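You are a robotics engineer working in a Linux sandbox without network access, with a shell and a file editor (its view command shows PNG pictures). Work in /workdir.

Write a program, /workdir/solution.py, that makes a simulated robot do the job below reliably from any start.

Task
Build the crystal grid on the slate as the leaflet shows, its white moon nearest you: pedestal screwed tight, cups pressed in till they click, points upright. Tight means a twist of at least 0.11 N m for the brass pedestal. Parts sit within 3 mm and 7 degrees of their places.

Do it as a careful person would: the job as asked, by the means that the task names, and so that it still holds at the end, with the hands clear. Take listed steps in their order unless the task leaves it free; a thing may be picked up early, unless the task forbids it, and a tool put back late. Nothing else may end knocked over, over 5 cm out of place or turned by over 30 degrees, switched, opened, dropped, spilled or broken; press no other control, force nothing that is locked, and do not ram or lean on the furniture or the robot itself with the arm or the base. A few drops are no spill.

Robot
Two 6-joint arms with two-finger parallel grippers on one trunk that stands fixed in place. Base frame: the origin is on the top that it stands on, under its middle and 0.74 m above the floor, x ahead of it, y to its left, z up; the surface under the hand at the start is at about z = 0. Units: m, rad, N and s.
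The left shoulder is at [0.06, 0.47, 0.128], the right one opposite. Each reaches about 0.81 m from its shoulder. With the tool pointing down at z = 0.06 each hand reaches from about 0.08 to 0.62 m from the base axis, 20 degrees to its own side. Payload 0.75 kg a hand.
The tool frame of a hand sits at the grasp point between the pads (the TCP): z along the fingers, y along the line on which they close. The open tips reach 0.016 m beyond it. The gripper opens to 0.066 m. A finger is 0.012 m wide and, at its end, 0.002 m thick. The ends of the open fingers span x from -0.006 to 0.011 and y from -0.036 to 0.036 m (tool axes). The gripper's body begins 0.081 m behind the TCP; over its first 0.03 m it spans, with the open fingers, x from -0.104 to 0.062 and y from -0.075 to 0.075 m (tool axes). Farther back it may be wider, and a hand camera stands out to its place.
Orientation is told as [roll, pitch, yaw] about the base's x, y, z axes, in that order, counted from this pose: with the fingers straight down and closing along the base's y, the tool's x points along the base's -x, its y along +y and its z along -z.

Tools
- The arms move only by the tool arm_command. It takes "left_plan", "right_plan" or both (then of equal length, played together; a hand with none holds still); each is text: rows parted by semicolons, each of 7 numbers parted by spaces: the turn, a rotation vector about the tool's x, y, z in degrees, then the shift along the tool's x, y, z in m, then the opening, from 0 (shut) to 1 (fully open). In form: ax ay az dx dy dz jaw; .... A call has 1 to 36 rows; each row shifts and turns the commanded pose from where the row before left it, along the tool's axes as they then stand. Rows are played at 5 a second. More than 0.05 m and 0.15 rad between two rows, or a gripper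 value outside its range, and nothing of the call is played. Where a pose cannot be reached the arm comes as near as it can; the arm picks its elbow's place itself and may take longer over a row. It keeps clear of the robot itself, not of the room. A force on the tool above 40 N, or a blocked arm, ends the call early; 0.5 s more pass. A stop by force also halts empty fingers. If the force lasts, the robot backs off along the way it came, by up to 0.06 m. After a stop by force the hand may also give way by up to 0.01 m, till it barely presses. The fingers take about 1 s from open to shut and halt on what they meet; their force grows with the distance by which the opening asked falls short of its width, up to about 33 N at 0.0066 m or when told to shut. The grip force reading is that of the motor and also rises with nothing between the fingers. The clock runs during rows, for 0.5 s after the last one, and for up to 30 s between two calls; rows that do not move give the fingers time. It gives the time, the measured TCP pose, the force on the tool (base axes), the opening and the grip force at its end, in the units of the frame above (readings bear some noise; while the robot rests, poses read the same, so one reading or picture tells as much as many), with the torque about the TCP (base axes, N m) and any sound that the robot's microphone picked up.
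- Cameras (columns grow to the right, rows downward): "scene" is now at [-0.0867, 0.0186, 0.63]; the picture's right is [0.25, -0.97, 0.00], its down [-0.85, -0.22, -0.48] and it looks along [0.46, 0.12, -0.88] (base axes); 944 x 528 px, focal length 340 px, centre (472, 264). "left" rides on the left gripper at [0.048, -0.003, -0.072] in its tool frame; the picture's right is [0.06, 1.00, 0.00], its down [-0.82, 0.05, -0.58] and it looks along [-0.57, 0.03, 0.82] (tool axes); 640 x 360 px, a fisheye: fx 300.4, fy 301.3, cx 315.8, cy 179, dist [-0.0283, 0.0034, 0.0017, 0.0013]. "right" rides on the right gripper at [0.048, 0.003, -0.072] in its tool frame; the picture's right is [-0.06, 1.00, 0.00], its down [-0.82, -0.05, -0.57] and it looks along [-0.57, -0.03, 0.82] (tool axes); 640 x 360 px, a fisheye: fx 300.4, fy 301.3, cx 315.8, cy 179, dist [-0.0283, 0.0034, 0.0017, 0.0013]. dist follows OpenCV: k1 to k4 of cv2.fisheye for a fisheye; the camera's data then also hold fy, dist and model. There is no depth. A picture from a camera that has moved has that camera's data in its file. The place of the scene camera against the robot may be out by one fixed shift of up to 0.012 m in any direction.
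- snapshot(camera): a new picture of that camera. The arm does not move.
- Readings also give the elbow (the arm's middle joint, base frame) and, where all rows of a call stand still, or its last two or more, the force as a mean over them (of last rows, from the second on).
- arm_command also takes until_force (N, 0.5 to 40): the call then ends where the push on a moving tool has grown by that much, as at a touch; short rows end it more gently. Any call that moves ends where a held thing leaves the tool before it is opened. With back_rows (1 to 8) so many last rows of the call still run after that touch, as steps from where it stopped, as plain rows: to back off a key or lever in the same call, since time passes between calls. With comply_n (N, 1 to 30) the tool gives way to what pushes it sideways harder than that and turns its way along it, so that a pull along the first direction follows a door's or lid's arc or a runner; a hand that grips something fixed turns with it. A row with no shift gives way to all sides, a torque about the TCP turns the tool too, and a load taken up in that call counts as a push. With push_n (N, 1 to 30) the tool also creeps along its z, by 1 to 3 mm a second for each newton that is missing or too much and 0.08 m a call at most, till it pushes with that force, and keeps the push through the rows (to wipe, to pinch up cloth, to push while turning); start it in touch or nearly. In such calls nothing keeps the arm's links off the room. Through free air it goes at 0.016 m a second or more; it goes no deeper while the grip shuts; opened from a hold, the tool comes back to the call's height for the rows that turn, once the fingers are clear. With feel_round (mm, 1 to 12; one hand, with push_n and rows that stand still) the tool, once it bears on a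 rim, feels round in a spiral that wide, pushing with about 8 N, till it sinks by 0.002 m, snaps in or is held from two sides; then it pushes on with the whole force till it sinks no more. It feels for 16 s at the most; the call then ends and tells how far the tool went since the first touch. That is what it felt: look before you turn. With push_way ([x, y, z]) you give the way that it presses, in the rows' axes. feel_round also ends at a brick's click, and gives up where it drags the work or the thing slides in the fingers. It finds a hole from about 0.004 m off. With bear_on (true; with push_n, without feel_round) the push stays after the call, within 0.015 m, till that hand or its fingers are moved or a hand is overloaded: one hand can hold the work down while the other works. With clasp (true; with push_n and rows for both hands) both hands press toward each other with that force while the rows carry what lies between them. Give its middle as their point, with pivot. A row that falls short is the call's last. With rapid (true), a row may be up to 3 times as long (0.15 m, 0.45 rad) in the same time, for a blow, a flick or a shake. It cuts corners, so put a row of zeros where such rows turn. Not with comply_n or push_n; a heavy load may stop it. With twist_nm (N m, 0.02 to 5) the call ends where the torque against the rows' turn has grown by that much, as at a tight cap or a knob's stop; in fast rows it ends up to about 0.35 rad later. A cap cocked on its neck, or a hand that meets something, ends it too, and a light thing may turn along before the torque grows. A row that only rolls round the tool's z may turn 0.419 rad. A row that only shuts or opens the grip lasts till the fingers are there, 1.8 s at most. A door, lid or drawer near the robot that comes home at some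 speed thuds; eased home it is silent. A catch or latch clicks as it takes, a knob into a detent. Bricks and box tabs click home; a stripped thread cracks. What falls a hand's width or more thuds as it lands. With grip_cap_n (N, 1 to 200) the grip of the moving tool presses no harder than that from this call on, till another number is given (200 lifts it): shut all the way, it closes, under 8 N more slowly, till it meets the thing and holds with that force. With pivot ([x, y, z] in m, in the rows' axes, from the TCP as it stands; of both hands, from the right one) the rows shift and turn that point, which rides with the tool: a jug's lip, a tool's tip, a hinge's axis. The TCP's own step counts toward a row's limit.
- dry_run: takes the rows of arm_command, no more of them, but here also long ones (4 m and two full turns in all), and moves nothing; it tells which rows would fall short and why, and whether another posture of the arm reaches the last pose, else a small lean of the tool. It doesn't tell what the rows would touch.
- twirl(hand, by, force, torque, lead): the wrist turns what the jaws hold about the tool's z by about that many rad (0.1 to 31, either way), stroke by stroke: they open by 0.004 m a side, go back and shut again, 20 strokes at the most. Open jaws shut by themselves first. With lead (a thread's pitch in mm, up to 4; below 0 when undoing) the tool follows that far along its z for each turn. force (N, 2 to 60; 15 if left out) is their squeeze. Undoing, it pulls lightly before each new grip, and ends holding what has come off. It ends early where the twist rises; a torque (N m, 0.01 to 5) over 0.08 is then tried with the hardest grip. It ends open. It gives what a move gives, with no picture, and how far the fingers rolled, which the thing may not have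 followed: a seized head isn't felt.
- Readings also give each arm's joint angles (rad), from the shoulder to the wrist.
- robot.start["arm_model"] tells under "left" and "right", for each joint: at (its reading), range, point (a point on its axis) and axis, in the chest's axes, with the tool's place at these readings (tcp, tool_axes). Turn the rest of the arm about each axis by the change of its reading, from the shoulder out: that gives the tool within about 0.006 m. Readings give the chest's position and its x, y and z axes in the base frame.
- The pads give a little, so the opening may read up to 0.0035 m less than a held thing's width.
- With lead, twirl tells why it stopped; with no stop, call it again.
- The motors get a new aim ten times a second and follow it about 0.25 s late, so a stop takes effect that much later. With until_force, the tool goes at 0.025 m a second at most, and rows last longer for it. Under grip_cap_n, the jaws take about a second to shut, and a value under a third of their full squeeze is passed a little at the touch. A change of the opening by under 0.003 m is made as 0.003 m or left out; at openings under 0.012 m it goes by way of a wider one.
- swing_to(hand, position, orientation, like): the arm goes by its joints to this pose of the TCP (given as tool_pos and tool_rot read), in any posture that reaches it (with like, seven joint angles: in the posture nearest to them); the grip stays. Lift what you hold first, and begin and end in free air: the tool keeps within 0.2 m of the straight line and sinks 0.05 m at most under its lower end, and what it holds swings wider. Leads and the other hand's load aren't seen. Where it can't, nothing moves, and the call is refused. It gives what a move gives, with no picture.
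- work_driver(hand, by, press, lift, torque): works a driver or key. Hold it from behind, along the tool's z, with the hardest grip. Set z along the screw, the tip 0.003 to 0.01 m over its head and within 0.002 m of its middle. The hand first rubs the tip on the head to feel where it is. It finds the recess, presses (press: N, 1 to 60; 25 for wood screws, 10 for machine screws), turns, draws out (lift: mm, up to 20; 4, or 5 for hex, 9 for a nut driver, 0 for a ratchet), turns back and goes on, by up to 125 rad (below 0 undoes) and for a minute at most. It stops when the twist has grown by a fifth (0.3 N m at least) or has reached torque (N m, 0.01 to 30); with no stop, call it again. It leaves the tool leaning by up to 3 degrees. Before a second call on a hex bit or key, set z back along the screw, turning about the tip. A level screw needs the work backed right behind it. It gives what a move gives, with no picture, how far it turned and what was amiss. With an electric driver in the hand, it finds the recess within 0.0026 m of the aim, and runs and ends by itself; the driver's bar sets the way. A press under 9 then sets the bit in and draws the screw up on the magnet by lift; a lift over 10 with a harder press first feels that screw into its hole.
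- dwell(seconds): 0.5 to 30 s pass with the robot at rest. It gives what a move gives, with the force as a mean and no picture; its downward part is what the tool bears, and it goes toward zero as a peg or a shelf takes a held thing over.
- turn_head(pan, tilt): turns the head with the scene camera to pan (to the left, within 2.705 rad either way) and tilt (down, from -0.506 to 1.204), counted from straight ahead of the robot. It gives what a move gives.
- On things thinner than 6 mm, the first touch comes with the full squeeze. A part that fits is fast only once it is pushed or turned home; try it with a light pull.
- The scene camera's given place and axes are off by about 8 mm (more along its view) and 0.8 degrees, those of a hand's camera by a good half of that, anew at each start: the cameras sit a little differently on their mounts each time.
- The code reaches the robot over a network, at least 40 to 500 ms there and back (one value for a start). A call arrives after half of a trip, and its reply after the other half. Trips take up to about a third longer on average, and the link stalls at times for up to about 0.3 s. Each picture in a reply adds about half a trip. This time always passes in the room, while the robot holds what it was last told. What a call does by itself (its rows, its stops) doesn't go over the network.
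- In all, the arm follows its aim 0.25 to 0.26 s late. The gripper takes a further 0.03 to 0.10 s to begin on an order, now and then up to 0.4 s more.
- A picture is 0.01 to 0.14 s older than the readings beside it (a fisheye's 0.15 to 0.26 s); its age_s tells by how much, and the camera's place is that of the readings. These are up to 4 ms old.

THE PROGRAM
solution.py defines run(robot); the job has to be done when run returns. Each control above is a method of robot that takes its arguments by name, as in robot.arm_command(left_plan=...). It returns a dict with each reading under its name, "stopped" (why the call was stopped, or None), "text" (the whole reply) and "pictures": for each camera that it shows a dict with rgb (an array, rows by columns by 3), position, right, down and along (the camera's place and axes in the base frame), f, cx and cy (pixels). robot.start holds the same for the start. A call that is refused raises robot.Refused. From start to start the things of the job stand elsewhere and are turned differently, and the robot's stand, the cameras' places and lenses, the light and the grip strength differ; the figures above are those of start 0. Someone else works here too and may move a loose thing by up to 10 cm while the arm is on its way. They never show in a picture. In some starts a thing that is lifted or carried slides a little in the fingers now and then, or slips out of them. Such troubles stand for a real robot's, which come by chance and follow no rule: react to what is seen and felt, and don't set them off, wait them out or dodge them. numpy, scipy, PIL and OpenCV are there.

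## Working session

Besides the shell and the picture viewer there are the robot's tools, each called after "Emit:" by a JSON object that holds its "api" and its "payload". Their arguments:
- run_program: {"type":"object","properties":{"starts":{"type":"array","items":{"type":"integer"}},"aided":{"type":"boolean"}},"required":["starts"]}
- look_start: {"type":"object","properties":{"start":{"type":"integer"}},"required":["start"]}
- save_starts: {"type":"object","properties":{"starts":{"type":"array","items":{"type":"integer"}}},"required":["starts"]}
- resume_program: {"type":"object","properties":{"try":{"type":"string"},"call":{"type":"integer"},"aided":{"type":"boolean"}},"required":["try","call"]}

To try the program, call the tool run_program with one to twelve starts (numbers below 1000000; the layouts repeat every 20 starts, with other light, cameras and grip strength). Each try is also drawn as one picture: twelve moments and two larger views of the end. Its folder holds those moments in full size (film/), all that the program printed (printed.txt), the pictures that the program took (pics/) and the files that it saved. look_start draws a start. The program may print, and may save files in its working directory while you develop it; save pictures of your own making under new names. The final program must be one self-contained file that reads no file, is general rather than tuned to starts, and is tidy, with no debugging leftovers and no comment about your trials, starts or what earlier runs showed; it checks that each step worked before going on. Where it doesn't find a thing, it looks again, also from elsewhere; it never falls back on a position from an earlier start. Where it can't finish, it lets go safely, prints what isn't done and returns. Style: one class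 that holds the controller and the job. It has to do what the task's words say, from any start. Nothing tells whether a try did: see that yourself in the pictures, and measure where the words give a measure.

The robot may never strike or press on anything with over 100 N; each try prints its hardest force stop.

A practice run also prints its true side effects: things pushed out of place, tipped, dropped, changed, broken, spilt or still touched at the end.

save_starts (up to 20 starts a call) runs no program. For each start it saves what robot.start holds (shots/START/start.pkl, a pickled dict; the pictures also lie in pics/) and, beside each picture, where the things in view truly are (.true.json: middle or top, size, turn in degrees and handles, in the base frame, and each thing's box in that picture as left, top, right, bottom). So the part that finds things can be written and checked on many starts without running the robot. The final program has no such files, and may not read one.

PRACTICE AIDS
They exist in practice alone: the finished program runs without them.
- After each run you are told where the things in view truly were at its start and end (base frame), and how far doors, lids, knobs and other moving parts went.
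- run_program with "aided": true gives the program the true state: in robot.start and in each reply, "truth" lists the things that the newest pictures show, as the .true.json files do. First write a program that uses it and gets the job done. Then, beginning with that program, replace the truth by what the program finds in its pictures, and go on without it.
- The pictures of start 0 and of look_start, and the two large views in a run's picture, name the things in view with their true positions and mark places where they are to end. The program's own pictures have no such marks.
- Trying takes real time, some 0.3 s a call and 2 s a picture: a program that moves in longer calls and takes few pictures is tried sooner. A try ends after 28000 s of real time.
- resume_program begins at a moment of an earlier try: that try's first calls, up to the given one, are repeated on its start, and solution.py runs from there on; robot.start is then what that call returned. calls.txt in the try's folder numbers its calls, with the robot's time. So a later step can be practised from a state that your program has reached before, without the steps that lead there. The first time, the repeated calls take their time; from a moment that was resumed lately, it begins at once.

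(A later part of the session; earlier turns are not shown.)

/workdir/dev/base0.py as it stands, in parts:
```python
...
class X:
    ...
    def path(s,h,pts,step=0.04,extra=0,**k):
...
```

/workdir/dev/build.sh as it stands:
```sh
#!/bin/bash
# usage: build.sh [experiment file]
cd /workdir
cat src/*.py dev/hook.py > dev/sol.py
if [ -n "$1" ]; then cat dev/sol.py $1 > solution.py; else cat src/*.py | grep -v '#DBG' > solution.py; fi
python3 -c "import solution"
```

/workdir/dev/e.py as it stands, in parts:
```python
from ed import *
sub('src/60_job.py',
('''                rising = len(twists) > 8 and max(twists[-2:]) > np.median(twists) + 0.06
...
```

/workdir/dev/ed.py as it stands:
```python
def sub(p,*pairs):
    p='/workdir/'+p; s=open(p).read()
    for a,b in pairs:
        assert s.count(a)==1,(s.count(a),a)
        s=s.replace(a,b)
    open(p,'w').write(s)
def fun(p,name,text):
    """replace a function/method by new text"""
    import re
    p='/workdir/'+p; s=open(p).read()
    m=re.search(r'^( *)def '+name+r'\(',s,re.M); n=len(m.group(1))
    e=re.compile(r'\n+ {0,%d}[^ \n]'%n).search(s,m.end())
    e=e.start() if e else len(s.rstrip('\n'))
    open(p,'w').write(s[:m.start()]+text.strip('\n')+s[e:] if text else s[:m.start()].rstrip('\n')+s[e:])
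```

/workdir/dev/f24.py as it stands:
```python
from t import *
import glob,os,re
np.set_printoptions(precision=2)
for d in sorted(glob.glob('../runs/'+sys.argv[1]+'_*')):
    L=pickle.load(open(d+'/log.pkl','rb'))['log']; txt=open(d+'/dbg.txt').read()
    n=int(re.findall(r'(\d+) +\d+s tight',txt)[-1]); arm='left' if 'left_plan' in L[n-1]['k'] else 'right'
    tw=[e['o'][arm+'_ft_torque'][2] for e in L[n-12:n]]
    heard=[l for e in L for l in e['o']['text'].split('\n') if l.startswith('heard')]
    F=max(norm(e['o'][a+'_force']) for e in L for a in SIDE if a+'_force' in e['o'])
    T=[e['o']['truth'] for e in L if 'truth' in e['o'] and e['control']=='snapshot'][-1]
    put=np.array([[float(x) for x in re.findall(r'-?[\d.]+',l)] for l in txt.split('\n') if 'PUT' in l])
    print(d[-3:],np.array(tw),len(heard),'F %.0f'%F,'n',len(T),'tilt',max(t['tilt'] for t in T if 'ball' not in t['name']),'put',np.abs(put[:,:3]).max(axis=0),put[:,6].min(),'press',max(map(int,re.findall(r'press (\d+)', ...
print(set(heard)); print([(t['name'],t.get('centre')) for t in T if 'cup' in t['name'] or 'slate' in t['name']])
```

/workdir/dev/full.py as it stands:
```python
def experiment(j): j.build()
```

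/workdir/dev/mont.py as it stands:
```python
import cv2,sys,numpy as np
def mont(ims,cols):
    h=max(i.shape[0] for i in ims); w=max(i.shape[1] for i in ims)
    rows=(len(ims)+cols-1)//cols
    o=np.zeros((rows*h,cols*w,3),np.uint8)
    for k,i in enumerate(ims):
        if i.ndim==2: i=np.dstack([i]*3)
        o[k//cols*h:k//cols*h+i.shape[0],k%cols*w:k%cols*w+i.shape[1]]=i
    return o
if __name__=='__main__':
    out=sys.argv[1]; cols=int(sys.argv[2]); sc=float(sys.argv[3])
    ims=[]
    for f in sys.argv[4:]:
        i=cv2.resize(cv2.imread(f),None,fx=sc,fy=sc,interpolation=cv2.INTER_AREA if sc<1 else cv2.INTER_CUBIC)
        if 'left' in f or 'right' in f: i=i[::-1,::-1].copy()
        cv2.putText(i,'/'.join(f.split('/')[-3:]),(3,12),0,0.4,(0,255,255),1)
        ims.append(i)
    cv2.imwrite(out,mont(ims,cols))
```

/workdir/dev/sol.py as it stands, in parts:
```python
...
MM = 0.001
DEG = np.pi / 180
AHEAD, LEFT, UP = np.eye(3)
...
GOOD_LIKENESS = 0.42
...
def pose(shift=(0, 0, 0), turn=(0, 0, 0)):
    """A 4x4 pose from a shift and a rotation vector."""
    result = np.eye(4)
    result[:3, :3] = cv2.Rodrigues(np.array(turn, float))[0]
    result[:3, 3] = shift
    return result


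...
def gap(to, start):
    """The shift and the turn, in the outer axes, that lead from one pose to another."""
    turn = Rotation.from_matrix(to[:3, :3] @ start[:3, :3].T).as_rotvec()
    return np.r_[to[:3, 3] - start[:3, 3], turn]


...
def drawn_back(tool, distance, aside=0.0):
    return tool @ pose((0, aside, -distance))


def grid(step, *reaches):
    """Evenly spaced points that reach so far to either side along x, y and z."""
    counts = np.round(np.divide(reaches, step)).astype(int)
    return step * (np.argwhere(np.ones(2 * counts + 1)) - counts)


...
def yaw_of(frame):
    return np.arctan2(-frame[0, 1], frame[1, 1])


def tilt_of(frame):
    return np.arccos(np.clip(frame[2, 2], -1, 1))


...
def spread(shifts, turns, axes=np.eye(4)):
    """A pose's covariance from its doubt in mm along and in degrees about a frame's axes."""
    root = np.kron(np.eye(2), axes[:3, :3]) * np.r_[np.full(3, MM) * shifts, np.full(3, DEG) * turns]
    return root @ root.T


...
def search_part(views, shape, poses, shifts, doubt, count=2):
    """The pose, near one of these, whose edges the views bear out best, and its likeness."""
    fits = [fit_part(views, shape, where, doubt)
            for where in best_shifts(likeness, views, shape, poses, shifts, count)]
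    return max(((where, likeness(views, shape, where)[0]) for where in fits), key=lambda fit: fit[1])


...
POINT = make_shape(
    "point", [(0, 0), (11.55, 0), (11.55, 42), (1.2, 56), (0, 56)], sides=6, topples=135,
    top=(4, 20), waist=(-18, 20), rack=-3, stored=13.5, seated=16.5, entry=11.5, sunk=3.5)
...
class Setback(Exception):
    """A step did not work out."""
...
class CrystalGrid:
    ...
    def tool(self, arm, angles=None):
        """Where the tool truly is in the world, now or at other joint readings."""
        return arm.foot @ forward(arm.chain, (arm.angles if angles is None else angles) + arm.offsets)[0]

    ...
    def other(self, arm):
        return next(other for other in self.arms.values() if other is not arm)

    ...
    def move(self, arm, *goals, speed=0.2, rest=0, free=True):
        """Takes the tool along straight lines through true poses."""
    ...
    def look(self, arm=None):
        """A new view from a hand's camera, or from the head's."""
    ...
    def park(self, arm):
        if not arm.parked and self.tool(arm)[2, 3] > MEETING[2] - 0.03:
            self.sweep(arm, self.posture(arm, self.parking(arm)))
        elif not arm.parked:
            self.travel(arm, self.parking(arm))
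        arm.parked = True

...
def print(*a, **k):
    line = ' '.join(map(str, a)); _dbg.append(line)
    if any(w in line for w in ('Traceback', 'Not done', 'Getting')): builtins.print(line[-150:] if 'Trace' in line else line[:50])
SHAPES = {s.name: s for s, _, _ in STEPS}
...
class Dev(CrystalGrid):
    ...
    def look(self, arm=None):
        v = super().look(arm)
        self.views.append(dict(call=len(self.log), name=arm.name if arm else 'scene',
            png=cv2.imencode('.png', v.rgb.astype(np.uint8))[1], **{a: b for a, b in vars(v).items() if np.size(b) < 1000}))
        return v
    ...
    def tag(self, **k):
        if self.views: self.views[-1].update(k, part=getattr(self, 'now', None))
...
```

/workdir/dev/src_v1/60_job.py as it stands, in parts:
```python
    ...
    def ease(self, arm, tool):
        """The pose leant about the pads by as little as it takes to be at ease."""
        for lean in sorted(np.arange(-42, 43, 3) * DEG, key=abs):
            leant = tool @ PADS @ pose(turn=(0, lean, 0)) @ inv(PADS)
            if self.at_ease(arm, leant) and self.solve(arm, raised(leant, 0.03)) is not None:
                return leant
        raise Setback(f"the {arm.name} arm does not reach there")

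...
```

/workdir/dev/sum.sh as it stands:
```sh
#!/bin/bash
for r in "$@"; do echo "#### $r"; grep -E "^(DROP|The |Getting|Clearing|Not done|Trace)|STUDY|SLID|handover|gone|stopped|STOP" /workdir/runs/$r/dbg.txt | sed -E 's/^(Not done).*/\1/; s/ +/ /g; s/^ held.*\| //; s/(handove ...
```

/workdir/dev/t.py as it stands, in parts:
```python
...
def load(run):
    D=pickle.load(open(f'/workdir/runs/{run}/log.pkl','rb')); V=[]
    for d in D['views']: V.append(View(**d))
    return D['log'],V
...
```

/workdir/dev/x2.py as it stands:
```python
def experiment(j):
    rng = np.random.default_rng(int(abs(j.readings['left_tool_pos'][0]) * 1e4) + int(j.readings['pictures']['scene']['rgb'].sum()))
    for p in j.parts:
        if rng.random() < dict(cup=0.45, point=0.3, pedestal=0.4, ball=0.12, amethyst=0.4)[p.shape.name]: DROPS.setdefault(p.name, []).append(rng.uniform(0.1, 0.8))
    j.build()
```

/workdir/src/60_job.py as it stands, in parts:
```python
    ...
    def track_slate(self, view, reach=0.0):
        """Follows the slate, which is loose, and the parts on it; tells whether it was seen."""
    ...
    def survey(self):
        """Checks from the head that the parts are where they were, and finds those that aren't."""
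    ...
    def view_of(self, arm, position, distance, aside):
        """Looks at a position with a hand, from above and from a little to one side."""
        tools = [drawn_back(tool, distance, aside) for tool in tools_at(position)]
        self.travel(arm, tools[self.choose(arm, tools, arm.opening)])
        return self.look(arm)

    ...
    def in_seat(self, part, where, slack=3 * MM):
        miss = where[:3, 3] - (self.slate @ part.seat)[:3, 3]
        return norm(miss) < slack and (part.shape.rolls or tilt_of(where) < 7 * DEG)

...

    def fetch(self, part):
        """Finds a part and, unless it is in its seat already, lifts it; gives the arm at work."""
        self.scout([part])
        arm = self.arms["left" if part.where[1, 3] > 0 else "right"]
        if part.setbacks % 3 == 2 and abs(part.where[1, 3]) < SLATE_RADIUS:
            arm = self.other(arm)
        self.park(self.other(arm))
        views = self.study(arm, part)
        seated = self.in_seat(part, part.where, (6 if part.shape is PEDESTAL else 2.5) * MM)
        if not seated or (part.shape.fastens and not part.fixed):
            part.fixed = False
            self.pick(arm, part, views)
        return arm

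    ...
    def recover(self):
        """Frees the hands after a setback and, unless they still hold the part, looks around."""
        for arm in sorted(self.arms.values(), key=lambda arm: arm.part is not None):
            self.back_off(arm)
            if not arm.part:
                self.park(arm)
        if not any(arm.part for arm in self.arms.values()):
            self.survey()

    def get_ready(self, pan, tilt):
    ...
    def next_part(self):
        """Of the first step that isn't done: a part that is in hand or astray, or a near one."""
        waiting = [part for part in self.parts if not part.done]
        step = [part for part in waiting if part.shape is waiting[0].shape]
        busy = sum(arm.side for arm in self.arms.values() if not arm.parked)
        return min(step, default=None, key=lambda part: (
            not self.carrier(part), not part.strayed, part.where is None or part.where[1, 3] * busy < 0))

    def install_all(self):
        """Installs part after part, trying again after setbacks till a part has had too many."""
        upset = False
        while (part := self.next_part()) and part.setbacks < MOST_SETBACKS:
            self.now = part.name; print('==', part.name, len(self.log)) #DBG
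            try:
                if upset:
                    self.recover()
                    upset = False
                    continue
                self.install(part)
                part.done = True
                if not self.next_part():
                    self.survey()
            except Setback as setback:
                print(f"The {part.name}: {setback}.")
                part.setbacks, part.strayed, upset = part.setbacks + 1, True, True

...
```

Emit:
{"api": "run_program", "payload": {"starts": [14,10,5], "aided": true}}

```text
start 14: the program ran to its end; ended at 301 s after 198 calls; force stops 0; side effects: none; picture: runs/034_start14/film.png
truly, at the start (base frame, m): amethyst ball middle [0.323, -0.23, 0.036], turned 90.0 degrees; red stone ball middle [0.176, -0.265, 0.03], turned 90.0 degrees; milky quartz point middle [0.118, 0.34, 0.039], turned 98.0 degrees; orange stone ball middle [0.176, 0.265, 0.03], turned 90.0 degrees; pink calcite point middle [0.183, 0.34, 0.039], turned 115.0 degrees; yellow stone ball middle [0.108, -0.265, 0.03], turned 90.0 degrees; milky quartz point middle [0.248, 0.34, 0.039], turned 132.0 degrees; green stone ball middle [0.108, 0.265, 0.03], turned 90.0 degrees; pink calcite point middle [0.118, -0.34, 0.039], turned 149.0 degrees; teal stone ball middle [0.244, -0.265, 0.03], turned 90.0 degrees; milky quartz point middle [0.183, -0.34, 0.039], turned 166.0 degrees; blue stone ball middle [0.244, 0.265, 0.03], turned 90.0 degrees; pink calcite point middle [0.248, -0.34, 0.039], turned -177.0 degrees; brass pedestal middle [0.323, 0.23, 0.037], turned 90.0 degrees; brass cup middle [0.118, 0.195, 0.025], turned 90.0 degrees; brass cup middle [0.178, 0.195, 0.025], turned 90.0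 degrees
truly, at the end (base frame, m): amethyst ball middle [0.323, -0.23, 0.036], turned 90.0 degrees; red stone ball middle [0.176, -0.265, 0.03], turned 90.0 degrees; milky quartz point middle [0.118, 0.34, 0.039], turned 98.0 degrees; orange stone ball middle [0.176, 0.265, 0.03], turned 90.0 degrees; pink calcite point middle [0.183, 0.34, 0.039], turned 115.0 degrees; yellow stone ball middle [0.108, -0.265, 0.03], turned 90.0 degrees; milky quartz point middle [0.248, 0.34, 0.039], turned 132.0 degrees; green stone ball middle [0.108, 0.265, 0.03], turned 90.0 degrees; pink calcite point middle [0.118, -0.34, 0.039], turned 149.0 degrees; teal stone ball middle [0.244, -0.265, 0.03], turned 90.0 degrees; milky quartz point middle [0.183, -0.34, 0.039], turned 166.0 degrees; blue stone ball middle [0.244, 0.265, 0.03], turned 90.0 degrees; pink calcite point middle [0.248, -0.34, 0.039], turned -177.0 degrees; brass pedestal middle [0.218, 0.0, 0.053], turned 63.0 degrees; brass cup middle [0.118, 0.195, 0.025], turned 90.0 degrees; brass cup middle [0.178, 0.195, 0.025], turned 90.0 degrees

start 10: the program ran to its end; ended at 267 s after 196 calls; force stops 0; side effects: none; picture: runs/034_start10/film.png
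truly, at the start (base frame, m): amethyst ball middle [0.323, -0.23, 0.036], turned 90.0 degrees; red stone ball middle [0.176, -0.265, 0.03], turned 90.0 degrees; milky quartz point middle [0.118, 0.34, 0.039], turned 98.0 degrees; orange stone ball middle [0.176, 0.265, 0.03], turned 90.0 degrees; pink calcite point middle [0.183, 0.34, 0.039], turned 115.0 degrees; yellow stone ball middle [0.108, -0.265, 0.03], turned 90.0 degrees; milky quartz point middle [0.248, 0.34, 0.039], turned 132.0 degrees; green stone ball middle [0.108, 0.265, 0.03], turned 90.0 degrees; pink calcite point middle [0.118, -0.34, 0.039], turned 149.0 degrees; teal stone ball middle [0.244, -0.265, 0.03], turned 90.0 degrees; milky quartz point middle [0.183, -0.34, 0.039], turned 166.0 degrees; blue stone ball middle [0.244, 0.265, 0.03], turned 90.0 degrees; pink calcite point middle [0.248, -0.34, 0.039], turned -177.0 degrees; brass pedestal middle [0.323, 0.23, 0.037], turned 90.0 degrees; brass cup middle [0.118, 0.195, 0.025], turned 90.0 degrees; brass cup middle [0.178, 0.195, 0.025], turned 90.0 degrees
truly, at the end (base frame, m): amethyst ball middle [0.323, -0.23, 0.036], turned 90.0 degrees; red stone ball middle [0.176, -0.265, 0.03], turned 90.0 degrees; milky quartz point middle [0.118, 0.34, 0.039], turned 98.0 degrees; orange stone ball middle [0.176, 0.265, 0.03], turned 90.0 degrees; pink calcite point middle [0.183, 0.34, 0.039], turned 115.0 degrees; yellow stone ball middle [0.108, -0.265, 0.03], turned 90.0 degrees; milky quartz point middle [0.248, 0.34, 0.039], turned 132.0 degrees; green stone ball middle [0.108, 0.265, 0.03], turned 90.0 degrees; pink calcite point middle [0.118, -0.34, 0.039], turned 149.0 degrees; teal stone ball middle [0.244, -0.265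, 0.03], turned 90.0 degrees; milky quartz point middle [0.183, -0.34, 0.039], turned 166.0 degrees; blue stone ball middle [0.244, 0.265, 0.03], turned 90.0 degrees; pink calcite point middle [0.248, -0.34, 0.039], turned -177.0 degrees; brass pedestal middle [0.218, 0.0, 0.053], turned 65.0 degrees; brass cup middle [0.118, 0.195, 0.025], turned 90.0 degrees; brass cup middle [0.178, 0.195, 0.025], turned 90.0 degrees

start 5: the program ran to its end; ended at 300 s after 192 calls; force stops 0; side effects: none; picture: runs/034_start5/film.png
truly, at the start (base frame, m): amethyst ball middle [0.323, -0.23, 0.036], turned 90.0 degrees; red stone ball middle [0.176, -0.265, 0.03], turned 90.0 degrees; milky quartz point middle [0.118, 0.34, 0.039], turned 98.0 degrees; orange stone ball middle [0.176, 0.265, 0.03], turned 90.0 degrees; pink calcite point middle [0.183, 0.34, 0.039], turned 115.0 degrees; yellow stone ball middle [0.108, -0.265, 0.03], turned 90.0 degrees; milky quartz point middle [0.248, 0.34, 0.039], turned 132.0 degrees; green stone ball middle [0.108, 0.265, 0.03], turned 90.0 degrees; pink calcite point middle [0.118, -0.34, 0.039], turned 149.0 degrees; teal stone ball middle [0.244, -0.265, 0.03], turned 90.0 degrees; milky quartz point middle [0.183, -0.34, 0.039], turned 166.0 degrees; blue stone ball middle [0.244, 0.265, 0.03], turned 90.0 degrees; pink calcite point middle [0.248, -0.34, 0.039], turned -177.0 degrees; brass pedestal middle [0.323, 0.23, 0.037], turned 90.0 degrees; brass cup middle [0.118, 0.195, 0.025], turned 90.0 degrees; brass cup middle [0.178, 0.195, 0.025], turned 90.0 degrees
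truly, at the end (base frame, m): amethyst ball middle [0.323, -0.23, 0.036], turned 90.0 degrees; red stone ball middle [0.176, -0.265, 0.03], turned 90.0 degrees; milky quartz point middle [0.118, 0.34, 0.039], turned 98.0 degrees; orange stone ball middle [0.176, 0.265, 0.03], turned 90.0 degrees; pink calcite point middle [0.183, 0.34, 0.039], turned 115.0 degrees; yellow stone ball middle [0.108, -0.265, 0.03], turned 90.0 degrees; milky quartz point middle [0.248, 0.34, 0.039], turned 132.0 degrees; green stone ball middle [0.108, 0.265, 0.03], turned 90.0 degrees; pink calcite point middle [0.118, -0.34, 0.039], turned 149.0 degrees; teal stone ball middle [0.244, -0.265, 0.03], turned 90.0 degrees; milky quartz point middle [0.183, -0.34, 0.039], turned 166.0 degrees; blue stone ball middle [0.244, 0.265, 0.03], turned 90.0 degrees; pink calcite point middle [0.248, -0.34, 0.039], turned -177.0 degrees; brass pedestal middle [0.218, 0.0, 0.053], turned 45.0 degrees; brass cup middle [0.118, 0.195, 0.025], turned 90.0 degrees; brass cup middle [0.178, 0.195, 0.025], turned 90.0 degrees
```

```bash
cd /workdir; for r in runs/034_*; do echo $r; grep -E "slate|stroke|tight" $r/dbg.txt; done
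```

```text
runs/034_start10
  slate [ 0.  -0.   0.1  0.  -0.1 -0. ] 1393
  slate [ 0.1  0.   0.1 -0.  -0.   0.1] 2841
  slate [-0.1 -0.2  0.3 -0.1  0.1  0.1] 3133
 103   161s stroke [ 0.1 -0.9 -0.2 -0.4  0.   0.1] F [-0.7, 0.5, 5.7] 0.09 w 32.8 32.6
  slate [-0.   0.1  0.1  0.   0.1  0.1] 3164
 135   197s stroke [ 0.5 -0.7 -0.1 -0.2 -0.   0.2] F [0.9, -5.3, 3.3] 0.13 w 32.0 32.9
  slate [-0.1 -0.3  0.2 -0.   0.1  0.1] 3129
 167   233s stroke [ 0.2 -0.8 -0.2 -0.2 -0.   0.3] F [0.0, -0.1, 6.3] 0.09 w 32.8 32.9
  slate [ 0.  -0.3  0.1  0.   0.   0. ] 3174
 190   257s tight [0.3 0.2 1.1 0.  0.  0.5] F [1.7, -2.1, 9.0] 0.29 w 32.4 33.0
  slate [-0.2 -0.2  0.  -0.1  0.  -0. ] 2930
  slate [ 0.2 -0.4 -0.3  0.  -0.2 -0.1] 1280
runs/034_start14
  slate [ 0. -0.  0.  0.  0.  0.] 1274
  slate [ 0.3 -0.  -0.  -0.1 -0.1 -0. ] 2430
  slate [ 0.  -0.4  0.1 -0.1 -0.   0. ] 2745
 101   175s stroke [ 1.6 -1.2 -1.2 -0.6 -0.   0.6] F [1.1, 3.1, 0.8] 0.08 w 32.8 32.8
  slate [-0.2 -0.4  0.2 -0.1  0.   0.1] 2766
 135   218s stroke [ 0.5 -0.9 -1.5 -0.4 -0.1  0.2] F [0.5, 0.0, 4.2] 0.1 w 32.2 33.1
  slate [-0.3  0.   0.1  0.   0.1 -0. ] 2746
 168   261s stroke [ 0.5 -1.5 -0.7 -0.3 -0.1  0.4] F [2.0, -3.5, 2.0] 0.1 w 32.8 33.0
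  slate [-0.2 -0.4  0.   0.  -0.  -0.1] 2791
 192   290s tight [ 0.8 -0.5  1.2 -0.2 -0.   0.4] F [0.3, -2.7, 8.3] 0.33 w 32.5 33.1
  slate [ 0.1 -0.4 -0.2  0.  -0.1 -0. ] 2762
  slate [-0.  -0.3  0.2  0.   0.1 -0. ] 1155
runs/034_start5
  slate [ 0.   0.  -0.1 -0.  -0.  -0. ] 1685
  slate [-0.4  0.2 -0.1 -0.1  0.   0. ] 3030
  slate [ 0.  -0.2 -0.1 -0.   0.   0. ] 3309
  93   169s stroke [ 0.9 -1.  -1.2 -0.2  0.  -0.1] F [2.2, -5.5, 3.3] 0.05 w 32.9 32.9
  slate [ 0.3 -0.2  0.   0.   0.  -0. ] 3408
 125   211s stroke [ 0.6 -0.   0.6 -0.1  0.1  0.2] F [-0.8, 3.0, 3.5] 0.08 w 32.0 33.4
  slate [ 0.1 -0.4 -0.1 -0.  -0.   0. ] 3311
 159   256s stroke [-0.   0.6 -0.9 -0.   0.   0. ] F [0.4, -1.1, 8.9] 0.08 w 32.8 32.8
  slate [ 0.4 -0.6  0.2  0.   0.  -0. ] 3352
 186   290s tight [ 0.7 -0.9 -0.6 -0.3 -0.1  0.6] F [1.7, -5.3, 5.1] 0.47 w 32.8 32.7
  slate [-0.4 -0.2 -0.2 -0.1  0.  -0. ] 3112
  slate [ 0.2 -0.5 -0.2 -0.1 -0.1 -0.1] 1522
```

```bash
cd /workdir; dev/build.sh dev/x2.py
```

```text
(no output)
```

Emit:
{"api": "run_program", "payload": {"starts": [120,121,122,123,124,125], "aided": true}}

```text
start 120: the program ran to its end; ended at 1251 s after 783 calls; force stops 0; side effects: none; picture: runs/035_start120/film.png
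truly, at the start (base frame, m): amethyst ball middle [0.323, -0.23, 0.036], turned 90.0 degrees; red stone ball middle [0.176, -0.265, 0.03], turned 90.0 degrees; milky quartz point middle [0.118, 0.34, 0.039], turned 98.0 degrees; orange stone ball middle [0.176, 0.265, 0.03], turned 90.0 degrees; pink calcite point middle [0.183, 0.34, 0.039], turned 115.0 degrees; yellow stone ball middle [0.108, -0.265, 0.03], turned 90.0 degrees; milky quartz point middle [0.248, 0.34, 0.039], turned 132.0 degrees; green stone ball middle [0.108, 0.265, 0.03], turned 90.0 degrees; pink calcite point middle [0.118, -0.34, 0.039], turned 149.0 degrees; teal stone ball middle [0.244, -0.265, 0.03], turned 90.0 degrees; milky quartz point middle [0.183, -0.34, 0.039], turned 166.0 degrees; blue stone ball middle [0.244, 0.265, 0.03], turned 90.0 degrees; pink calcite point middle [0.248, -0.34, 0.039], turned -177.0 degrees; brass pedestal middle [0.323, 0.23, 0.037], turned 90.0 degrees; brass cup middle [0.118, 0.195, 0.025], turned 90.0 degrees; brass cup middle [0.178, 0.195, 0.025], turned 90.0 degrees
truly, at the end (base frame, m): amethyst ball middle [0.218, 0.0, 0.097], turned 120.0 degrees; red stone ball middle [0.125, 0.054, 0.052], turned 105.0 degrees; milky quartz point middle [0.155, 0.0, 0.042], turned 30.0 degrees; orange stone ball middle [0.218, 0.108, 0.052], turned 112.0 degrees; pink calcite point middle [0.187, 0.053, 0.042], turned 90.0 degrees; yellow stone ball middle [0.312, 0.054, 0.052], turned 75.0 degrees; milky quartz point middle [0.249, 0.054, 0.042], turned 90.0 degrees; green stone ball middle [0.312, -0.054, 0.052], turned 119.0 degrees; pink calcite point middle [0.187, -0.054, 0.042], turned 150.0 degrees; teal stone ball middle [0.218, -0.108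, 0.052], turned 105.0 degrees; milky quartz point middle [0.249, -0.054, 0.042], turned -150.0 degrees; blue stone ball middle [0.124, -0.054, 0.052], turned 43.0 degrees; pink calcite point middle [0.28, -0.001, 0.042], turned -90.0 degrees; brass pedestal middle [0.218, 0.0, 0.053], turned 50.0 degrees; brass cup middle [0.218, 0.108, 0.028], turned 90.0 degrees; brass cup middle [0.312, 0.054, 0.028], turned 76.0 degrees

start 121: the program ran to its end; ended at 1525 s after 852 calls; force stops 0; side effects: none; picture: runs/035_start121/film.png
truly, at the start (base frame, m): amethyst ball middle [0.323, -0.23, 0.036], turned 90.0 degrees; red stone ball middle [0.176, -0.265, 0.03], turned 90.0 degrees; milky quartz point middle [0.118, 0.34, 0.039], turned 98.0 degrees; orange stone ball middle [0.176, 0.265, 0.03], turned 90.0 degrees; pink calcite point middle [0.183, 0.34, 0.039], turned 115.0 degrees; yellow stone ball middle [0.108, -0.265, 0.03], turned 90.0 degrees; milky quartz point middle [0.248, 0.34, 0.039], turned 132.0 degrees; green stone ball middle [0.108, 0.265, 0.03], turned 90.0 degrees; pink calcite point middle [0.118, -0.34, 0.039], turned 149.0 degrees; teal stone ball middle [0.244, -0.265, 0.03], turned 90.0 degrees; milky quartz point middle [0.183, -0.34, 0.039], turned 166.0 degrees; blue stone ball middle [0.244, 0.265, 0.03], turned 90.0 degrees; pink calcite point middle [0.248, -0.34, 0.039], turned -177.0 degrees; brass pedestal middle [0.323, 0.23, 0.037], turned 90.0 degrees; brass cup middle [0.118, 0.195, 0.025], turned 90.0 degrees; brass cup middle [0.178, 0.195, 0.025], turned 90.0 degrees
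truly, at the end (base frame, m): amethyst ball middle [0.218, -0.001, 0.097], turned -143.0 degrees; red stone ball middle [0.125, 0.053, 0.052], turned 105.0 degrees; milky quartz point middle [0.156, -0.001, 0.042], turned 30.0 degrees; orange stone ball middle [0.218, 0.107, 0.052], turned 91.0 degrees; pink calcite point middle [0.187, 0.052, 0.042], turned 90.0 degrees; yellow stone ball middle [0.312, 0.053, 0.052], turned 75.0 degrees; milky quartz point middle [0.249, 0.052, 0.042], turned -90.0 degrees; green stone ball middle [0.312, -0.055, 0.052], turned 104.0 degrees; pink calcite point middle [0.187, -0.054, 0.042], turned 150.0 degrees; teal stone ball middle [0.218, -0.109, 0.052], turned 105.0 degrees; milky quartz point middle [0.25, -0.054, 0.042], turned -151.0 degrees; blue stone ball middle [0.125, -0.055, 0.052], turned 6.0 degrees; pink calcite point middle [0.28, -0.001, 0.042], turned 90.0 degrees; brass pedestal middle [0.218, -0.001, 0.053], turned 64.0 degrees; brass cup middle [0.125, 0.053, 0.028], turned 121.0 degrees; brass cup middle [0.218, 0.107, 0.028], turned 59.0 degrees

start 122: the program ran to its end; ended at 1357 s after 736 calls; force stops 0; side effects: none; picture: runs/035_start122/film.png
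truly, at the start (base frame, m): amethyst ball middle [0.323, -0.23, 0.036], turned 90.0 degrees; red stone ball middle [0.176, -0.265, 0.03], turned 90.0 degrees; milky quartz point middle [0.118, 0.34, 0.039], turned 98.0 degrees; orange stone ball middle [0.176, 0.265, 0.03], turned 90.0 degrees; pink calcite point middle [0.183, 0.34, 0.039], turned 115.0 degrees; yellow stone ball middle [0.108, -0.265, 0.03], turned 90.0 degrees; milky quartz point middle [0.248, 0.34, 0.039], turned 132.0 degrees; green stone ball middle [0.108, 0.265, 0.03], turned 90.0 degrees; pink calcite point middle [0.118, -0.34, 0.039], turned 149.0 degrees; teal stone ball middle [0.244, -0.265, 0.03], turned 90.0 degrees; milky quartz point middle [0.183, -0.34, 0.039], turned 166.0 degrees; blue stone ball middle [0.244, 0.265, 0.03], turned 90.0 degrees; pink calcite point middle [0.248, -0.34, 0.039], turned -177.0 degrees; brass pedestal middle [0.323, 0.23, 0.037], turned 90.0 degrees; brass cup middle [0.118, 0.195, 0.025], turned 90.0 degrees; brass cup middle [0.178, 0.195, 0.025], turned 90.0 degrees
truly, at the end (base frame, m): amethyst ball middle [0.218, 0.0, 0.097], turned 130.0 degrees; red stone ball middle [0.125, 0.054, 0.052], turned 135.0 degrees; milky quartz point middle [0.156, 0.0, 0.042], turned 30.0 degrees; orange stone ball middle [0.218, 0.108, 0.052], turned 90.0 degrees; pink calcite point middle [0.187, 0.054, 0.042], turned 90.0 degrees; yellow stone ball middle [0.312, 0.054, 0.052], turned 78.0 degrees; milky quartz point middle [0.249, 0.053, 0.042], turned 89.0 degrees; green stone ball middle [0.312, -0.054, 0.052], turned 105.0 degrees; pink calcite point middle [0.187, -0.054, 0.042], turned 150.0 degrees; teal stone ball middle [0.218, -0.108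, 0.052], turned 106.0 degrees; milky quartz point middle [0.249, -0.054, 0.042], turned 30.0 degrees; blue stone ball middle [0.125, -0.054, 0.052], turned 30.0 degrees; pink calcite point middle [0.28, -0.001, 0.042], turned -150.0 degrees; brass pedestal middle [0.218, 0.0, 0.053], turned 64.0 degrees; brass cup middle [0.218, 0.108, 0.028], turned 105.0 degrees; brass cup middle [0.312, 0.054, 0.028], turned 103.0 degrees

start 123: the program ran to its end; ended at 1284 s after 746 calls; force stops 0; side effects: none; picture: runs/035_start123/film.png
truly, at the start (base frame, m): amethyst ball middle [0.323, -0.23, 0.036], turned 90.0 degrees; red stone ball middle [0.176, -0.265, 0.03], turned 90.0 degrees; milky quartz point middle [0.118, 0.34, 0.039], turned 98.0 degrees; orange stone ball middle [0.176, 0.265, 0.03], turned 90.0 degrees; pink calcite point middle [0.183, 0.34, 0.039], turned 115.0 degrees; yellow stone ball middle [0.108, -0.265, 0.03], turned 90.0 degrees; milky quartz point middle [0.248, 0.34, 0.039], turned 132.0 degrees; green stone ball middle [0.108, 0.265, 0.03], turned 90.0 degrees; pink calcite point middle [0.118, -0.34, 0.039], turned 149.0 degrees; teal stone ball middle [0.244, -0.265, 0.03], turned 90.0 degrees; milky quartz point middle [0.183, -0.34, 0.039], turned 166.0 degrees; blue stone ball middle [0.244, 0.265, 0.03], turned 90.0 degrees; pink calcite point middle [0.248, -0.34, 0.039], turned -177.0 degrees; brass pedestal middle [0.323, 0.23, 0.037], turned 90.0 degrees; brass cup middle [0.118, 0.195, 0.025], turned 90.0 degrees; brass cup middle [0.178, 0.195, 0.025], turned 90.0 degrees
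truly, at the end (base frame, m): amethyst ball middle [0.218, -0.001, 0.097], turned 120.0 degrees; red stone ball middle [0.125, 0.053, 0.052], turned 135.0 degrees; milky quartz point middle [0.156, 0.0, 0.042], turned 30.0 degrees; orange stone ball middle [0.218, 0.107, 0.052], turned 89.0 degrees; pink calcite point middle [0.188, 0.053, 0.042], turned 90.0 degrees; yellow stone ball middle [0.312, 0.053, 0.052], turned 75.0 degrees; milky quartz point middle [0.25, 0.053, 0.042], turned 150.0 degrees; green stone ball middle [0.312, -0.055, 0.052], turned 105.0 degrees; pink calcite point middle [0.187, -0.055, 0.042], turned 150.0 degrees; teal stone ball middle [0.218, -0.109, 0.052], turned 108.0 degrees; milky quartz point middle [0.25, -0.054, 0.042], turned -150.0 degrees; blue stone ball middle [0.125, -0.055, 0.052], turned 30.0 degrees; pink calcite point middle [0.28, -0.001, 0.042], turned -150.0 degrees; brass pedestal middle [0.218, -0.001, 0.053], turned 51.0 degrees; brass cup middle [0.125, 0.053, 0.028], turned -70.0 degrees; brass cup middle [0.218, 0.107, 0.028], turned 59.0 degrees

start 124: the program ran to its end; ended at 1300 s after 779 calls; force stops 0; side effects: none; picture: runs/035_start124/film.png
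truly, at the start (base frame, m): amethyst ball middle [0.323, -0.23, 0.036], turned 90.0 degrees; red stone ball middle [0.176, -0.265, 0.03], turned 90.0 degrees; milky quartz point middle [0.118, 0.34, 0.039], turned 98.0 degrees; orange stone ball middle [0.176, 0.265, 0.03], turned 90.0 degrees; pink calcite point middle [0.183, 0.34, 0.039], turned 115.0 degrees; yellow stone ball middle [0.108, -0.265, 0.03], turned 90.0 degrees; milky quartz point middle [0.248, 0.34, 0.039], turned 132.0 degrees; green stone ball middle [0.108, 0.265, 0.03], turned 90.0 degrees; pink calcite point middle [0.118, -0.34, 0.039], turned 149.0 degrees; teal stone ball middle [0.244, -0.265, 0.03], turned 90.0 degrees; milky quartz point middle [0.183, -0.34, 0.039], turned 166.0 degrees; blue stone ball middle [0.244, 0.265, 0.03], turned 90.0 degrees; pink calcite point middle [0.248, -0.34, 0.039], turned -177.0 degrees; brass pedestal middle [0.323, 0.23, 0.037], turned 90.0 degrees; brass cup middle [0.118, 0.195, 0.025], turned 90.0 degrees; brass cup middle [0.178, 0.195, 0.025], turned 90.0 degrees
truly, at the end (base frame, m): amethyst ball middle [0.218, 0.0, 0.097], turned -7.0 degrees; red stone ball middle [0.125, 0.054, 0.052], turned 120.0 degrees; milky quartz point middle [0.156, 0.0, 0.042], turned 30.0 degrees; orange stone ball middle [0.218, 0.108, 0.052], turned 90.0 degrees; pink calcite point middle [0.188, 0.053, 0.042], turned 90.0 degrees; yellow stone ball middle [0.312, 0.054, 0.052], turned 75.0 degrees; milky quartz point middle [0.249, 0.053, 0.042], turned 89.0 degrees; green stone ball middle [0.312, -0.054, 0.052], turned -146.0 degrees; pink calcite point middle [0.187, -0.054, 0.042], turned 149.0 degrees; teal stone ball middle [0.218, -0.108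, 0.052], turned 101.0 degrees; milky quartz point middle [0.249, -0.054, 0.042], turned -150.0 degrees; blue stone ball middle [0.124, -0.054, 0.052], turned 30.0 degrees; pink calcite point middle [0.28, 0.0, 0.042], turned 150.0 degrees; brass pedestal middle [0.218, 0.0, 0.053], turned 61.0 degrees; brass cup middle [0.125, 0.054, 0.028], turned 90.0 degrees; brass cup middle [0.218, 0.108, 0.028], turned 90.0 degrees

start 125: the program ran to its end; ended at 1265 s after 780 calls; force stops 0; side effects: none; picture: runs/035_start125/film.png
truly, at the start (base frame, m): amethyst ball middle [0.323, -0.23, 0.036], turned 90.0 degrees; red stone ball middle [0.176, -0.265, 0.03], turned 90.0 degrees; milky quartz point middle [0.118, 0.34, 0.039], turned 98.0 degrees; orange stone ball middle [0.176, 0.265, 0.03], turned 90.0 degrees; pink calcite point middle [0.183, 0.34, 0.039], turned 115.0 degrees; yellow stone ball middle [0.108, -0.265, 0.03], turned 90.0 degrees; milky quartz point middle [0.248, 0.34, 0.039], turned 132.0 degrees; green stone ball middle [0.108, 0.265, 0.03], turned 90.0 degrees; pink calcite point middle [0.118, -0.34, 0.039], turned 149.0 degrees; teal stone ball middle [0.244, -0.265, 0.03], turned 90.0 degrees; milky quartz point middle [0.183, -0.34, 0.039], turned 166.0 degrees; blue stone ball middle [0.244, 0.265, 0.03], turned 90.0 degrees; pink calcite point middle [0.248, -0.34, 0.039], turned -177.0 degrees; brass pedestal middle [0.323, 0.23, 0.037], turned 90.0 degrees; brass cup middle [0.118, 0.195, 0.025], turned 90.0 degrees; brass cup middle [0.178, 0.195, 0.025], turned 90.0 degrees
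truly, at the end (base frame, m): amethyst ball middle [0.218, 0.0, 0.097], turned 121.0 degrees; red stone ball middle [0.124, 0.054, 0.052], turned 179.0 degrees; milky quartz point middle [0.156, 0.0, 0.042], turned 90.0 degrees; orange stone ball middle [0.218, 0.108, 0.052], turned 90.0 degrees; pink calcite point middle [0.187, 0.053, 0.042], turned 90.0 degrees; yellow stone ball middle [0.312, 0.054, 0.052], turned 75.0 degrees; milky quartz point middle [0.249, 0.053, 0.042], turned 150.0 degrees; green stone ball middle [0.312, -0.054, 0.052], turned 105.0 degrees; pink calcite point middle [0.188, -0.045, 0.046], turned 151.0 degrees; teal stone ball middle [0.218, -0.108, 0.052], turned 106.0 degrees; milky quartz point middle [0.248, -0.054, 0.042], turned -150.0 degrees; blue stone ball middle [0.124, -0.054, 0.052], turned 45.0 degrees; pink calcite point middle [0.28, -0.001, 0.042], turned -150.0 degrees; brass pedestal middle [0.218, 0.0, 0.053], turned 39.0 degrees; brass cup middle [0.124, 0.054, 0.028], turned 90.0 degrees; brass cup middle [0.218, 0.108, 0.028], turned 75.0 degrees
```

```bash
cd /workdir/dev && ./sum.sh $(cd ../runs; ls -d 035_*) | grep -vE "^DROP|slipped out|handover cost 0"; grep -c ^DROP ../runs/035_*/dbg.txt; python3 f24.py 035
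```

```text
#### 035_start120
 STUDY brass pedestal [133.4 269.5 11.1] tilt 28 0.43 0.68
 STUDY brass pedestal [53.2 62.8 27.1] tilt 0 0.75 0.81
 STUDY brass cup [81.7 80.6 11.8] tilt 1 0.75 0.75
 STUDY pink point [ -0.6 -300.3 -5.9] tilt 91 0.70 0.84
The pink point: it needs a new grip.
 STUDY pink point [ 100.5 -310.9 -5.8] tilt 89 0.66 0.98
 STUDY pink point [-17.1 83.1 28.3] tilt 0 0.60 0.90
 STUDY orange ball [-24.6 230.7 -0.7] tilt 1 0.82 0.98
 STUDY green ball [-78. 190.9 10.5] tilt 1 0.84 0.99
The crystal grid is built.
#### 035_start121
 STUDY brass cup [ 19.9 195. 0. ] tilt 2 0.68 0.91
 STUDY brass cup [-39.8 194.4 -0.4] tilt 2 0.72 0.91
 STUDY brass cup [-97.5 182.2 8.3] tilt 0 0.68 0.91
 STUDY brass cup [-109.6 -123.9 -5.2] tilt 90 0.60 0.54
 STUDY pink point [ 137.5 -108.7 -6.4] tilt 90 0.68 0.98
 STUDY white point [100.6 280.4 -6. ] tilt 90 0.66 0.91
 STUDY pink point [ -32. -104. 28.] tilt 0 0.57 0.72
 STUDY white point [ 38.1 -159.2 12.1] tilt 0 0.58 0.39
 STUDY blue ball [ 0.3 45.5 15.4] tilt 0 0.66 0.75
 STUDY purple amethyst [ 60. -70. 22.9] tilt 1 0.73 0.77
The crystal grid is built.
#### 035_start122
 STUDY brass cup [ 19.9 195.6 -0.1] tilt 0 0.75 0.91
SLID
 STUDY pink point [ 93.8 -150.8 12.2] tilt 0 0.60 0.76
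 STUDY pink point [-34.1 -82.8 28. ] tilt 0 0.56 0.80
 STUDY white point [ -53.7 -301.5 -5.8] tilt 90 0.75 0.59
The white point: it needs a new grip.
 STUDY white point [ 100.1 -310.2 -5.7] tilt 90 0.70 0.89
 STUDY purple amethyst [ 94.9 -152. 5. ] tilt 1 0.84 0.81
The crystal grid is built.
#### 035_start123
 STUDY brass pedestal [ 97.3 172.9 11.4] tilt 0 0.70 0.84
 STUDY brass cup [ 20. 194.5 -0.1] tilt 0 0.69 0.92
 STUDY brass cup [-40.3 195.9 0. ] tilt 0 0.70 0.85
 STUDY brass cup [-109.2 143.6 -4.4] tilt 179 0.65 0.83
 STUDY pink point [ 26.7 -64.8 9.8] tilt 89 0.72 0.99
 STUDY white point [ 54.5 110. 28.3] tilt 0 0.65 0.85
      2 SLID
The crystal grid is built.
#### 035_start124
 STUDY brass cup [ 38.9 162.3 -3.8] tilt 1 0.74 0.89
 STUDY brass cup [-35.3 185. 8.6] tilt 1 0.71 0.88
 [310] arm_command ['stopped in row 5 (right hand): the held thing left the tool; the commanded pose is now th
 STUDY brass cup [-141.9 -184.1 -4. ] tilt 179 0.64 0.86
 STUDY pink point [ 172.2 -151.6 -15.2] tilt 89 0.69 0.87
The pink point: it needs a new grip.
 STUDY pink point [ 101.6 -308.4 -6.6] tilt 92 0.67 0.99
 STUDY green ball [-96.6 231.4 0.1] tilt 2 0.79 0.96
 STUDY purple amethyst [172.9 -15.4 -1.7] tilt 0 0.80 0.50
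SLID
The crystal grid is built.
#### 035_start125
 STUDY brass pedestal [30.4 32.7 27.3] tilt 0 0.72 0.80
 STUDY brass cup [ 56.8 171.6 -5.1] tilt 177 0.63 0.89
 STUDY brass cup [ -94.2 -134.6 -4.5] tilt 1 0.77 0.81
 STUDY white point [ 48.9 299.2 12.5] tilt 0 0.67 0.81
 STUDY white point [-54.3 208.2 25.2] tilt 0 0.68 0.73
 STUDY white point [ -1.4 -291.6 1.3] tilt 74 0.70 0.78
 STUDY red ball [-120.4 -102.5 -1.6] tilt 1 0.77 0.88
The crystal grid is built.
../runs/035_start120/dbg.txt:6
../runs/035_start121/dbg.txt:10
../runs/035_start122/dbg.txt:5
../runs/035_start123/dbg.txt:6
../runs/035_start124/dbg.txt:5
../runs/035_start125/dbg.txt:7
120 [0.23 0.22 0.16 0.14 0.15 0.24 0.18 0.21 0.27 0.25 0.29 0.35] 6 F 21 n 16 tilt 0 put [0.6 1.3 0.2] 0.53 press 18
121 [0.12 0.05 0.15 0.19 0.2  0.2  0.23 0.23 0.26 0.23 0.26 0.27] 6 F 20 n 16 tilt 0 put [0.4 1.2 0.2] 0.52 press 18
122 [0.09 0.09 0.1  0.08 0.11 0.13 0.1  0.22 0.24 0.22 0.28 0.3 ] 6 F 21 n 16 tilt 0 put [0.6 1.2 0.3] 0.53 press 18
123 [0.18 0.17 0.21 0.23 0.24 0.23 0.28 0.24 0.28 0.27 0.29 0.3 ] 7 F 18 n 16 tilt 0 put [0.4 1.2 0.1] 0.55 press 24
124 [0.06 0.15 0.21 0.19 0.17 0.22 0.22 0.25 0.24 0.27 0.27 0.29] 7 F 21 n 16 tilt 0 put [1.  1.1 0.2] 0.53 press 18
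125 [0.05 0.09 0.06 0.07 0.19 0.22 0.24 0.23 0.24 0.24 0.26 0.3 ] 6 F 25 n 16 tilt 22 put [0.6 1.1 0.3] 0.54 press 18
{'heard: snap'}
[('brass cup', [0.124, 0.054, 0.028]), ('brass cup', [0.218, 0.108, 0.028])]
```

```bash
cd /workdir/dev && python3 - <<'E'
from t import *
L,V=load('035_start125'); last=None
for i,e in enumerate(L,1):
    for t in e['o'].get('truth',[]):
        if 'pink' in t['name'] and norm(np.array(t['centre'][:2])-(0.187,-0.054))<0.02 and e['control']=='snapshot':
            s=(t['centre'],t['tilt'])
            if last is None or abs(s[1]-last[1])>2: print(i,s,'previous seen at',last and last[2])
            last=(*s,i)
for r in ('123','124'):
    print([(i,l) for i,e in enumerate(load('035_start'+r)[0],1) for l in e['o']['text'].split('\n') if l.startswith('heard') and 'snap' not in l])
E
grep -n "==" ../runs/035_start125/dbg.txt | tail -18 | tr '\n' ' '; sed -n '/== red ball/,/PUT/p' ../runs/035_start125/dbg.txt | cut -c1-140
```

```text
548 ([0.189, -0.057, 0.066], 1) previous seen at None
712 ([0.188, -0.045, 0.046], 24) previous seen at 701
[(318, 'heard: thud')]
[(713, 'heard: thud')]
278:== pink point 455 295:== white point 473 306:== white point 482 309:== white point 487 328:== pink point 512 347:== pink point 539 364:== white point 560 375:== white point 570 378:== white point 574 408:== orange ball 618 424:== blue ball 636 440:== green ball 655 457:== yellow ball 673 474:== red ball 697 485:== red ball 708 488:== red ball 712 507:== teal ball 738 524:== purple amethyst 755 == red ball 697
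  choose 0.07 of 0.07 lean 0 yaw -14
  far  [ 0.2  1.3 -0.1 -0.  -0.  -0. ] 0.75 0.97
  choose 0.00 of 0.00 lean 0 yaw 0
  grip pitch 0 cost 0.00 
  near [ 0.1  0.2 -1.   0.  -0.   0. ] 0.78
 704  1135s at grasp [ 0.2  0.3 -0.2 -0.1  0.1  0.4] F [-1.5, 0.4, 1.9] -0.09 w 48.4 0.1
 705  1136s gripped [ 0.8  0.7 -0.6  0.2  0.   0.5] F [-0.1, 2.2, 5.9] -0.05 w 28.1 33.1
  choose 0.04 of 0.04 lean 0 yaw 7
DROP red ball 0.65 706
The red ball: it slipped out of the right hand.
== red ball 708
  slate [-0.1 -0.4  0.1  0.1 -0.1 -0. ] 785
  spot red ball [-122.  -102.     4.5] 56 0.98
== red ball 712
  choose 0.32 of 0.32 lean 0 yaw 61
  choose 0.00 of 0.00 lean 0 yaw 0
  choose 0.05 of 0.05 lean 0 yaw -9
  STUDY red ball [-120.4 -102.5   -1.6] tilt 1 0.77 0.88
  choose 0.26 of 0.26 lean 0 yaw -39
  grip pitch 0 cost 0.06 
  near [ 0.1 -0.4  0.9  1.1 -0.1 -0. ] 0.81
 724  1186s at grasp [ 0.7 -0.1 -1.2 -0.2 -0.2 -0.2] F [-0.1, 3.8, -0.4] 0.05 w 42.1 0.0
 725  1187s gripped [ 0.1 -0.6 -1.2 -0.4  0.1 -0.3] F [0.2, 3.1, 0.6] 0.08 w 28.1 33.8
  choose 0.12 of 0.12 lean 0 yaw 22
  held [-1.1  0.  -5.8] -> [ 0.5  0.2  0.1 -0.  -0.  -0. ] 0.66 w 28.1 
  slate [-0.1 -0.5 -0.7  0.   0.1 -0. ] 1232
  choose 0.15 of 0.15 lean 0 yaw 7
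 732  1199s lined up [ 0.6 -0.6  4.4 -0.3 -0.  -0.1] F [0.7, 1.1, -1.7] 0.02 w 28.1 33.5
 733  1200s sink [ 0.8  1.2  2.9  0.4 -0.  -0. ] F [0.4, 1.5, 4.3] -0.07 w 28.1 33.5
 734  1201s sink [ 0.8  1.2  2.8  0.4 -0.  -0. ] F [0.0, -4.0, 7.2] 0.04 w 28.1 32.8
  slate [ 0.1 -0.3  0.2  0.  -0.  -0. ] 1329
  PUT [-0.2  0.7  0.1  0.   0.   0. ] 0.83 0.38
```

```bash
cd /workdir && python3 - <<'E'
import sys; sys.path.insert(0,'dev')
from ed import *
fun('src/60_job.py','inspect','''    def shows_seated(self, view, part):
        self.track_slate(view)
        where, score = search_part([view], part.shape, [self.slate @ part.seat],
                                   grid(1.2 * MM, 5 * MM, 5 * MM, 0), spread((2, 2, 0.3), 3))
        print('  PUT', gap(where, self.slate @ part.seat) * U, '%.2f' % score, part.name); self.tag(what='put', where=where, seat=self.slate @ part.seat, kind=part.shape.name) #DBG
        return score > GOOD_LIKENESS and self.in_seat(part, where)

    def inspect(self, arm, part):
        """Draws the hand back and looks whether the part sits in its seat."""
        self.move(arm, self.ease(arm, drawn_back(self.tool(arm), 0.05)), speed=0.07, rest=2)
        if not self.shows_seated(self.look(arm), part):
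            raise Setback("it is not seen in its seat")

    def review(self):
        """Surveys the table, then looks closely at each loose part that has been seated."""
        self.survey()
        loose = [part for part in self.parts if part.done and not part.fixed]
        for part in sorted(loose, key=lambda part: part.where[1, 3]):
            arm = self.nearer_arm(part)
            self.park(self.other(arm))
            if not self.shows_seated(self.view_of(arm, part.where[:3, 3], 0.065, 0), part):
                print(f"The {part.name} is no longer seen in its seat.")
                part.setbacks, part.strayed, part.done = part.setbacks + 1, True, False
''')
sub('src/60_job.py',('''        arm = self.arms["left" if part.where[1, 3] > 0 else "right"]
''','''        arm = self.nearer_arm(part)
'''),('''    def fetch(self, part):''','''    def nearer_arm(self, part):
        return self.arms["left" if part.where[1, 3] > 0 else "right"]

    def fetch(self, part):'''),
('''        if not any(arm.part for arm in self.arms.values()):
            self.survey()
''','''        if not any(arm.part for arm in self.arms.values()):
            self.review()
'''),('''                if not self.next_part():
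                    self.survey()
''','''                if not self.next_part():
                    self.review()
'''))
E
cat dev/res.sh; dev/build.sh dev/full.py; cd dev; cat > f31.py <<'E'
from t import *
import glob,collections
from multiprocessing import Pool
def one(d):
    L,V=load(d[8:]); out=[]
    for v in V:
        if getattr(v,'what',None)!='put': continue
        sh=SHAPES[v.part.split()[1]]; w0=pose(v.where[:3,3],UP*yaw_of(v.where))
        w,s=search_part([v],sh,[w0],grid(1.2*MM,5*MM,5*MM,0),spread((2,2,.3),3))
        neg=[]
        if sh is POINT:
            a=np.random.uniform(0,7)
            for tl in (8,14):
                b=w0@pose(-UP*20*MM,tl*DEG*np.array([np.cos(a),np.sin(a),0]))@pose(UP*20*MM)
                w2,s2=search_part([v],sh,[b],grid(1.2*MM,5*MM,5*MM,0),spread((2,2,.3),3)); g=gap(w2,b)*U
                neg.append(s2>0.42 and norm(g[:3])<3 and norm(g[3:5])<7)
        out.append((sh.name,s,tilt_of(w)/DEG,norm(gap(w,w0)[:3])*1e3,*neg))
    return out
R=sum(Pool(2).map(one,sorted(glob.glob('../runs/028_*')+glob.glob('../runs/035_*'))),[])
np.set_printoptions(precision=2)
for k in SHAPES:
    A=np.array([r[1:] for r in R if r[0]==k],float); print(k,len(A),A.min(axis=0),A.mean(axis=0),A.max(axis=0))
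E
python3 f31.py
```

```text
#!/bin/bash
# res.sh run call [extra experiment file]
cd /workdir; (echo "RESUME = ('$1', $2)"; echo "def experiment(j): j.install_all()"; [ -n "$3" ] && cat $3) > dev/res.py; dev/build.sh dev/res.py
pedestal 18 [0.67 0.21 0.03] [0.71 0.41 0.09] [0.75 0.7  0.17]
cup 108 [0.65 0.04 0.01] [0.73 0.58 0.06] [0.8  1.26 0.14]
point 108 [0.48 0.02 0.03 0.   0.  ] [0.6  0.65 0.11 0.   0.  ] [0.71 1.94 0.61 0.   0.  ]
ball 108 [0.72 0.01 0.  ] [0.84 0.11 0.06] [0.92 0.29 0.17]
amethyst 18 [0.59 0.02 0.12] [0.69 0.26 0.23] [0.73 0.48 0.34]
```

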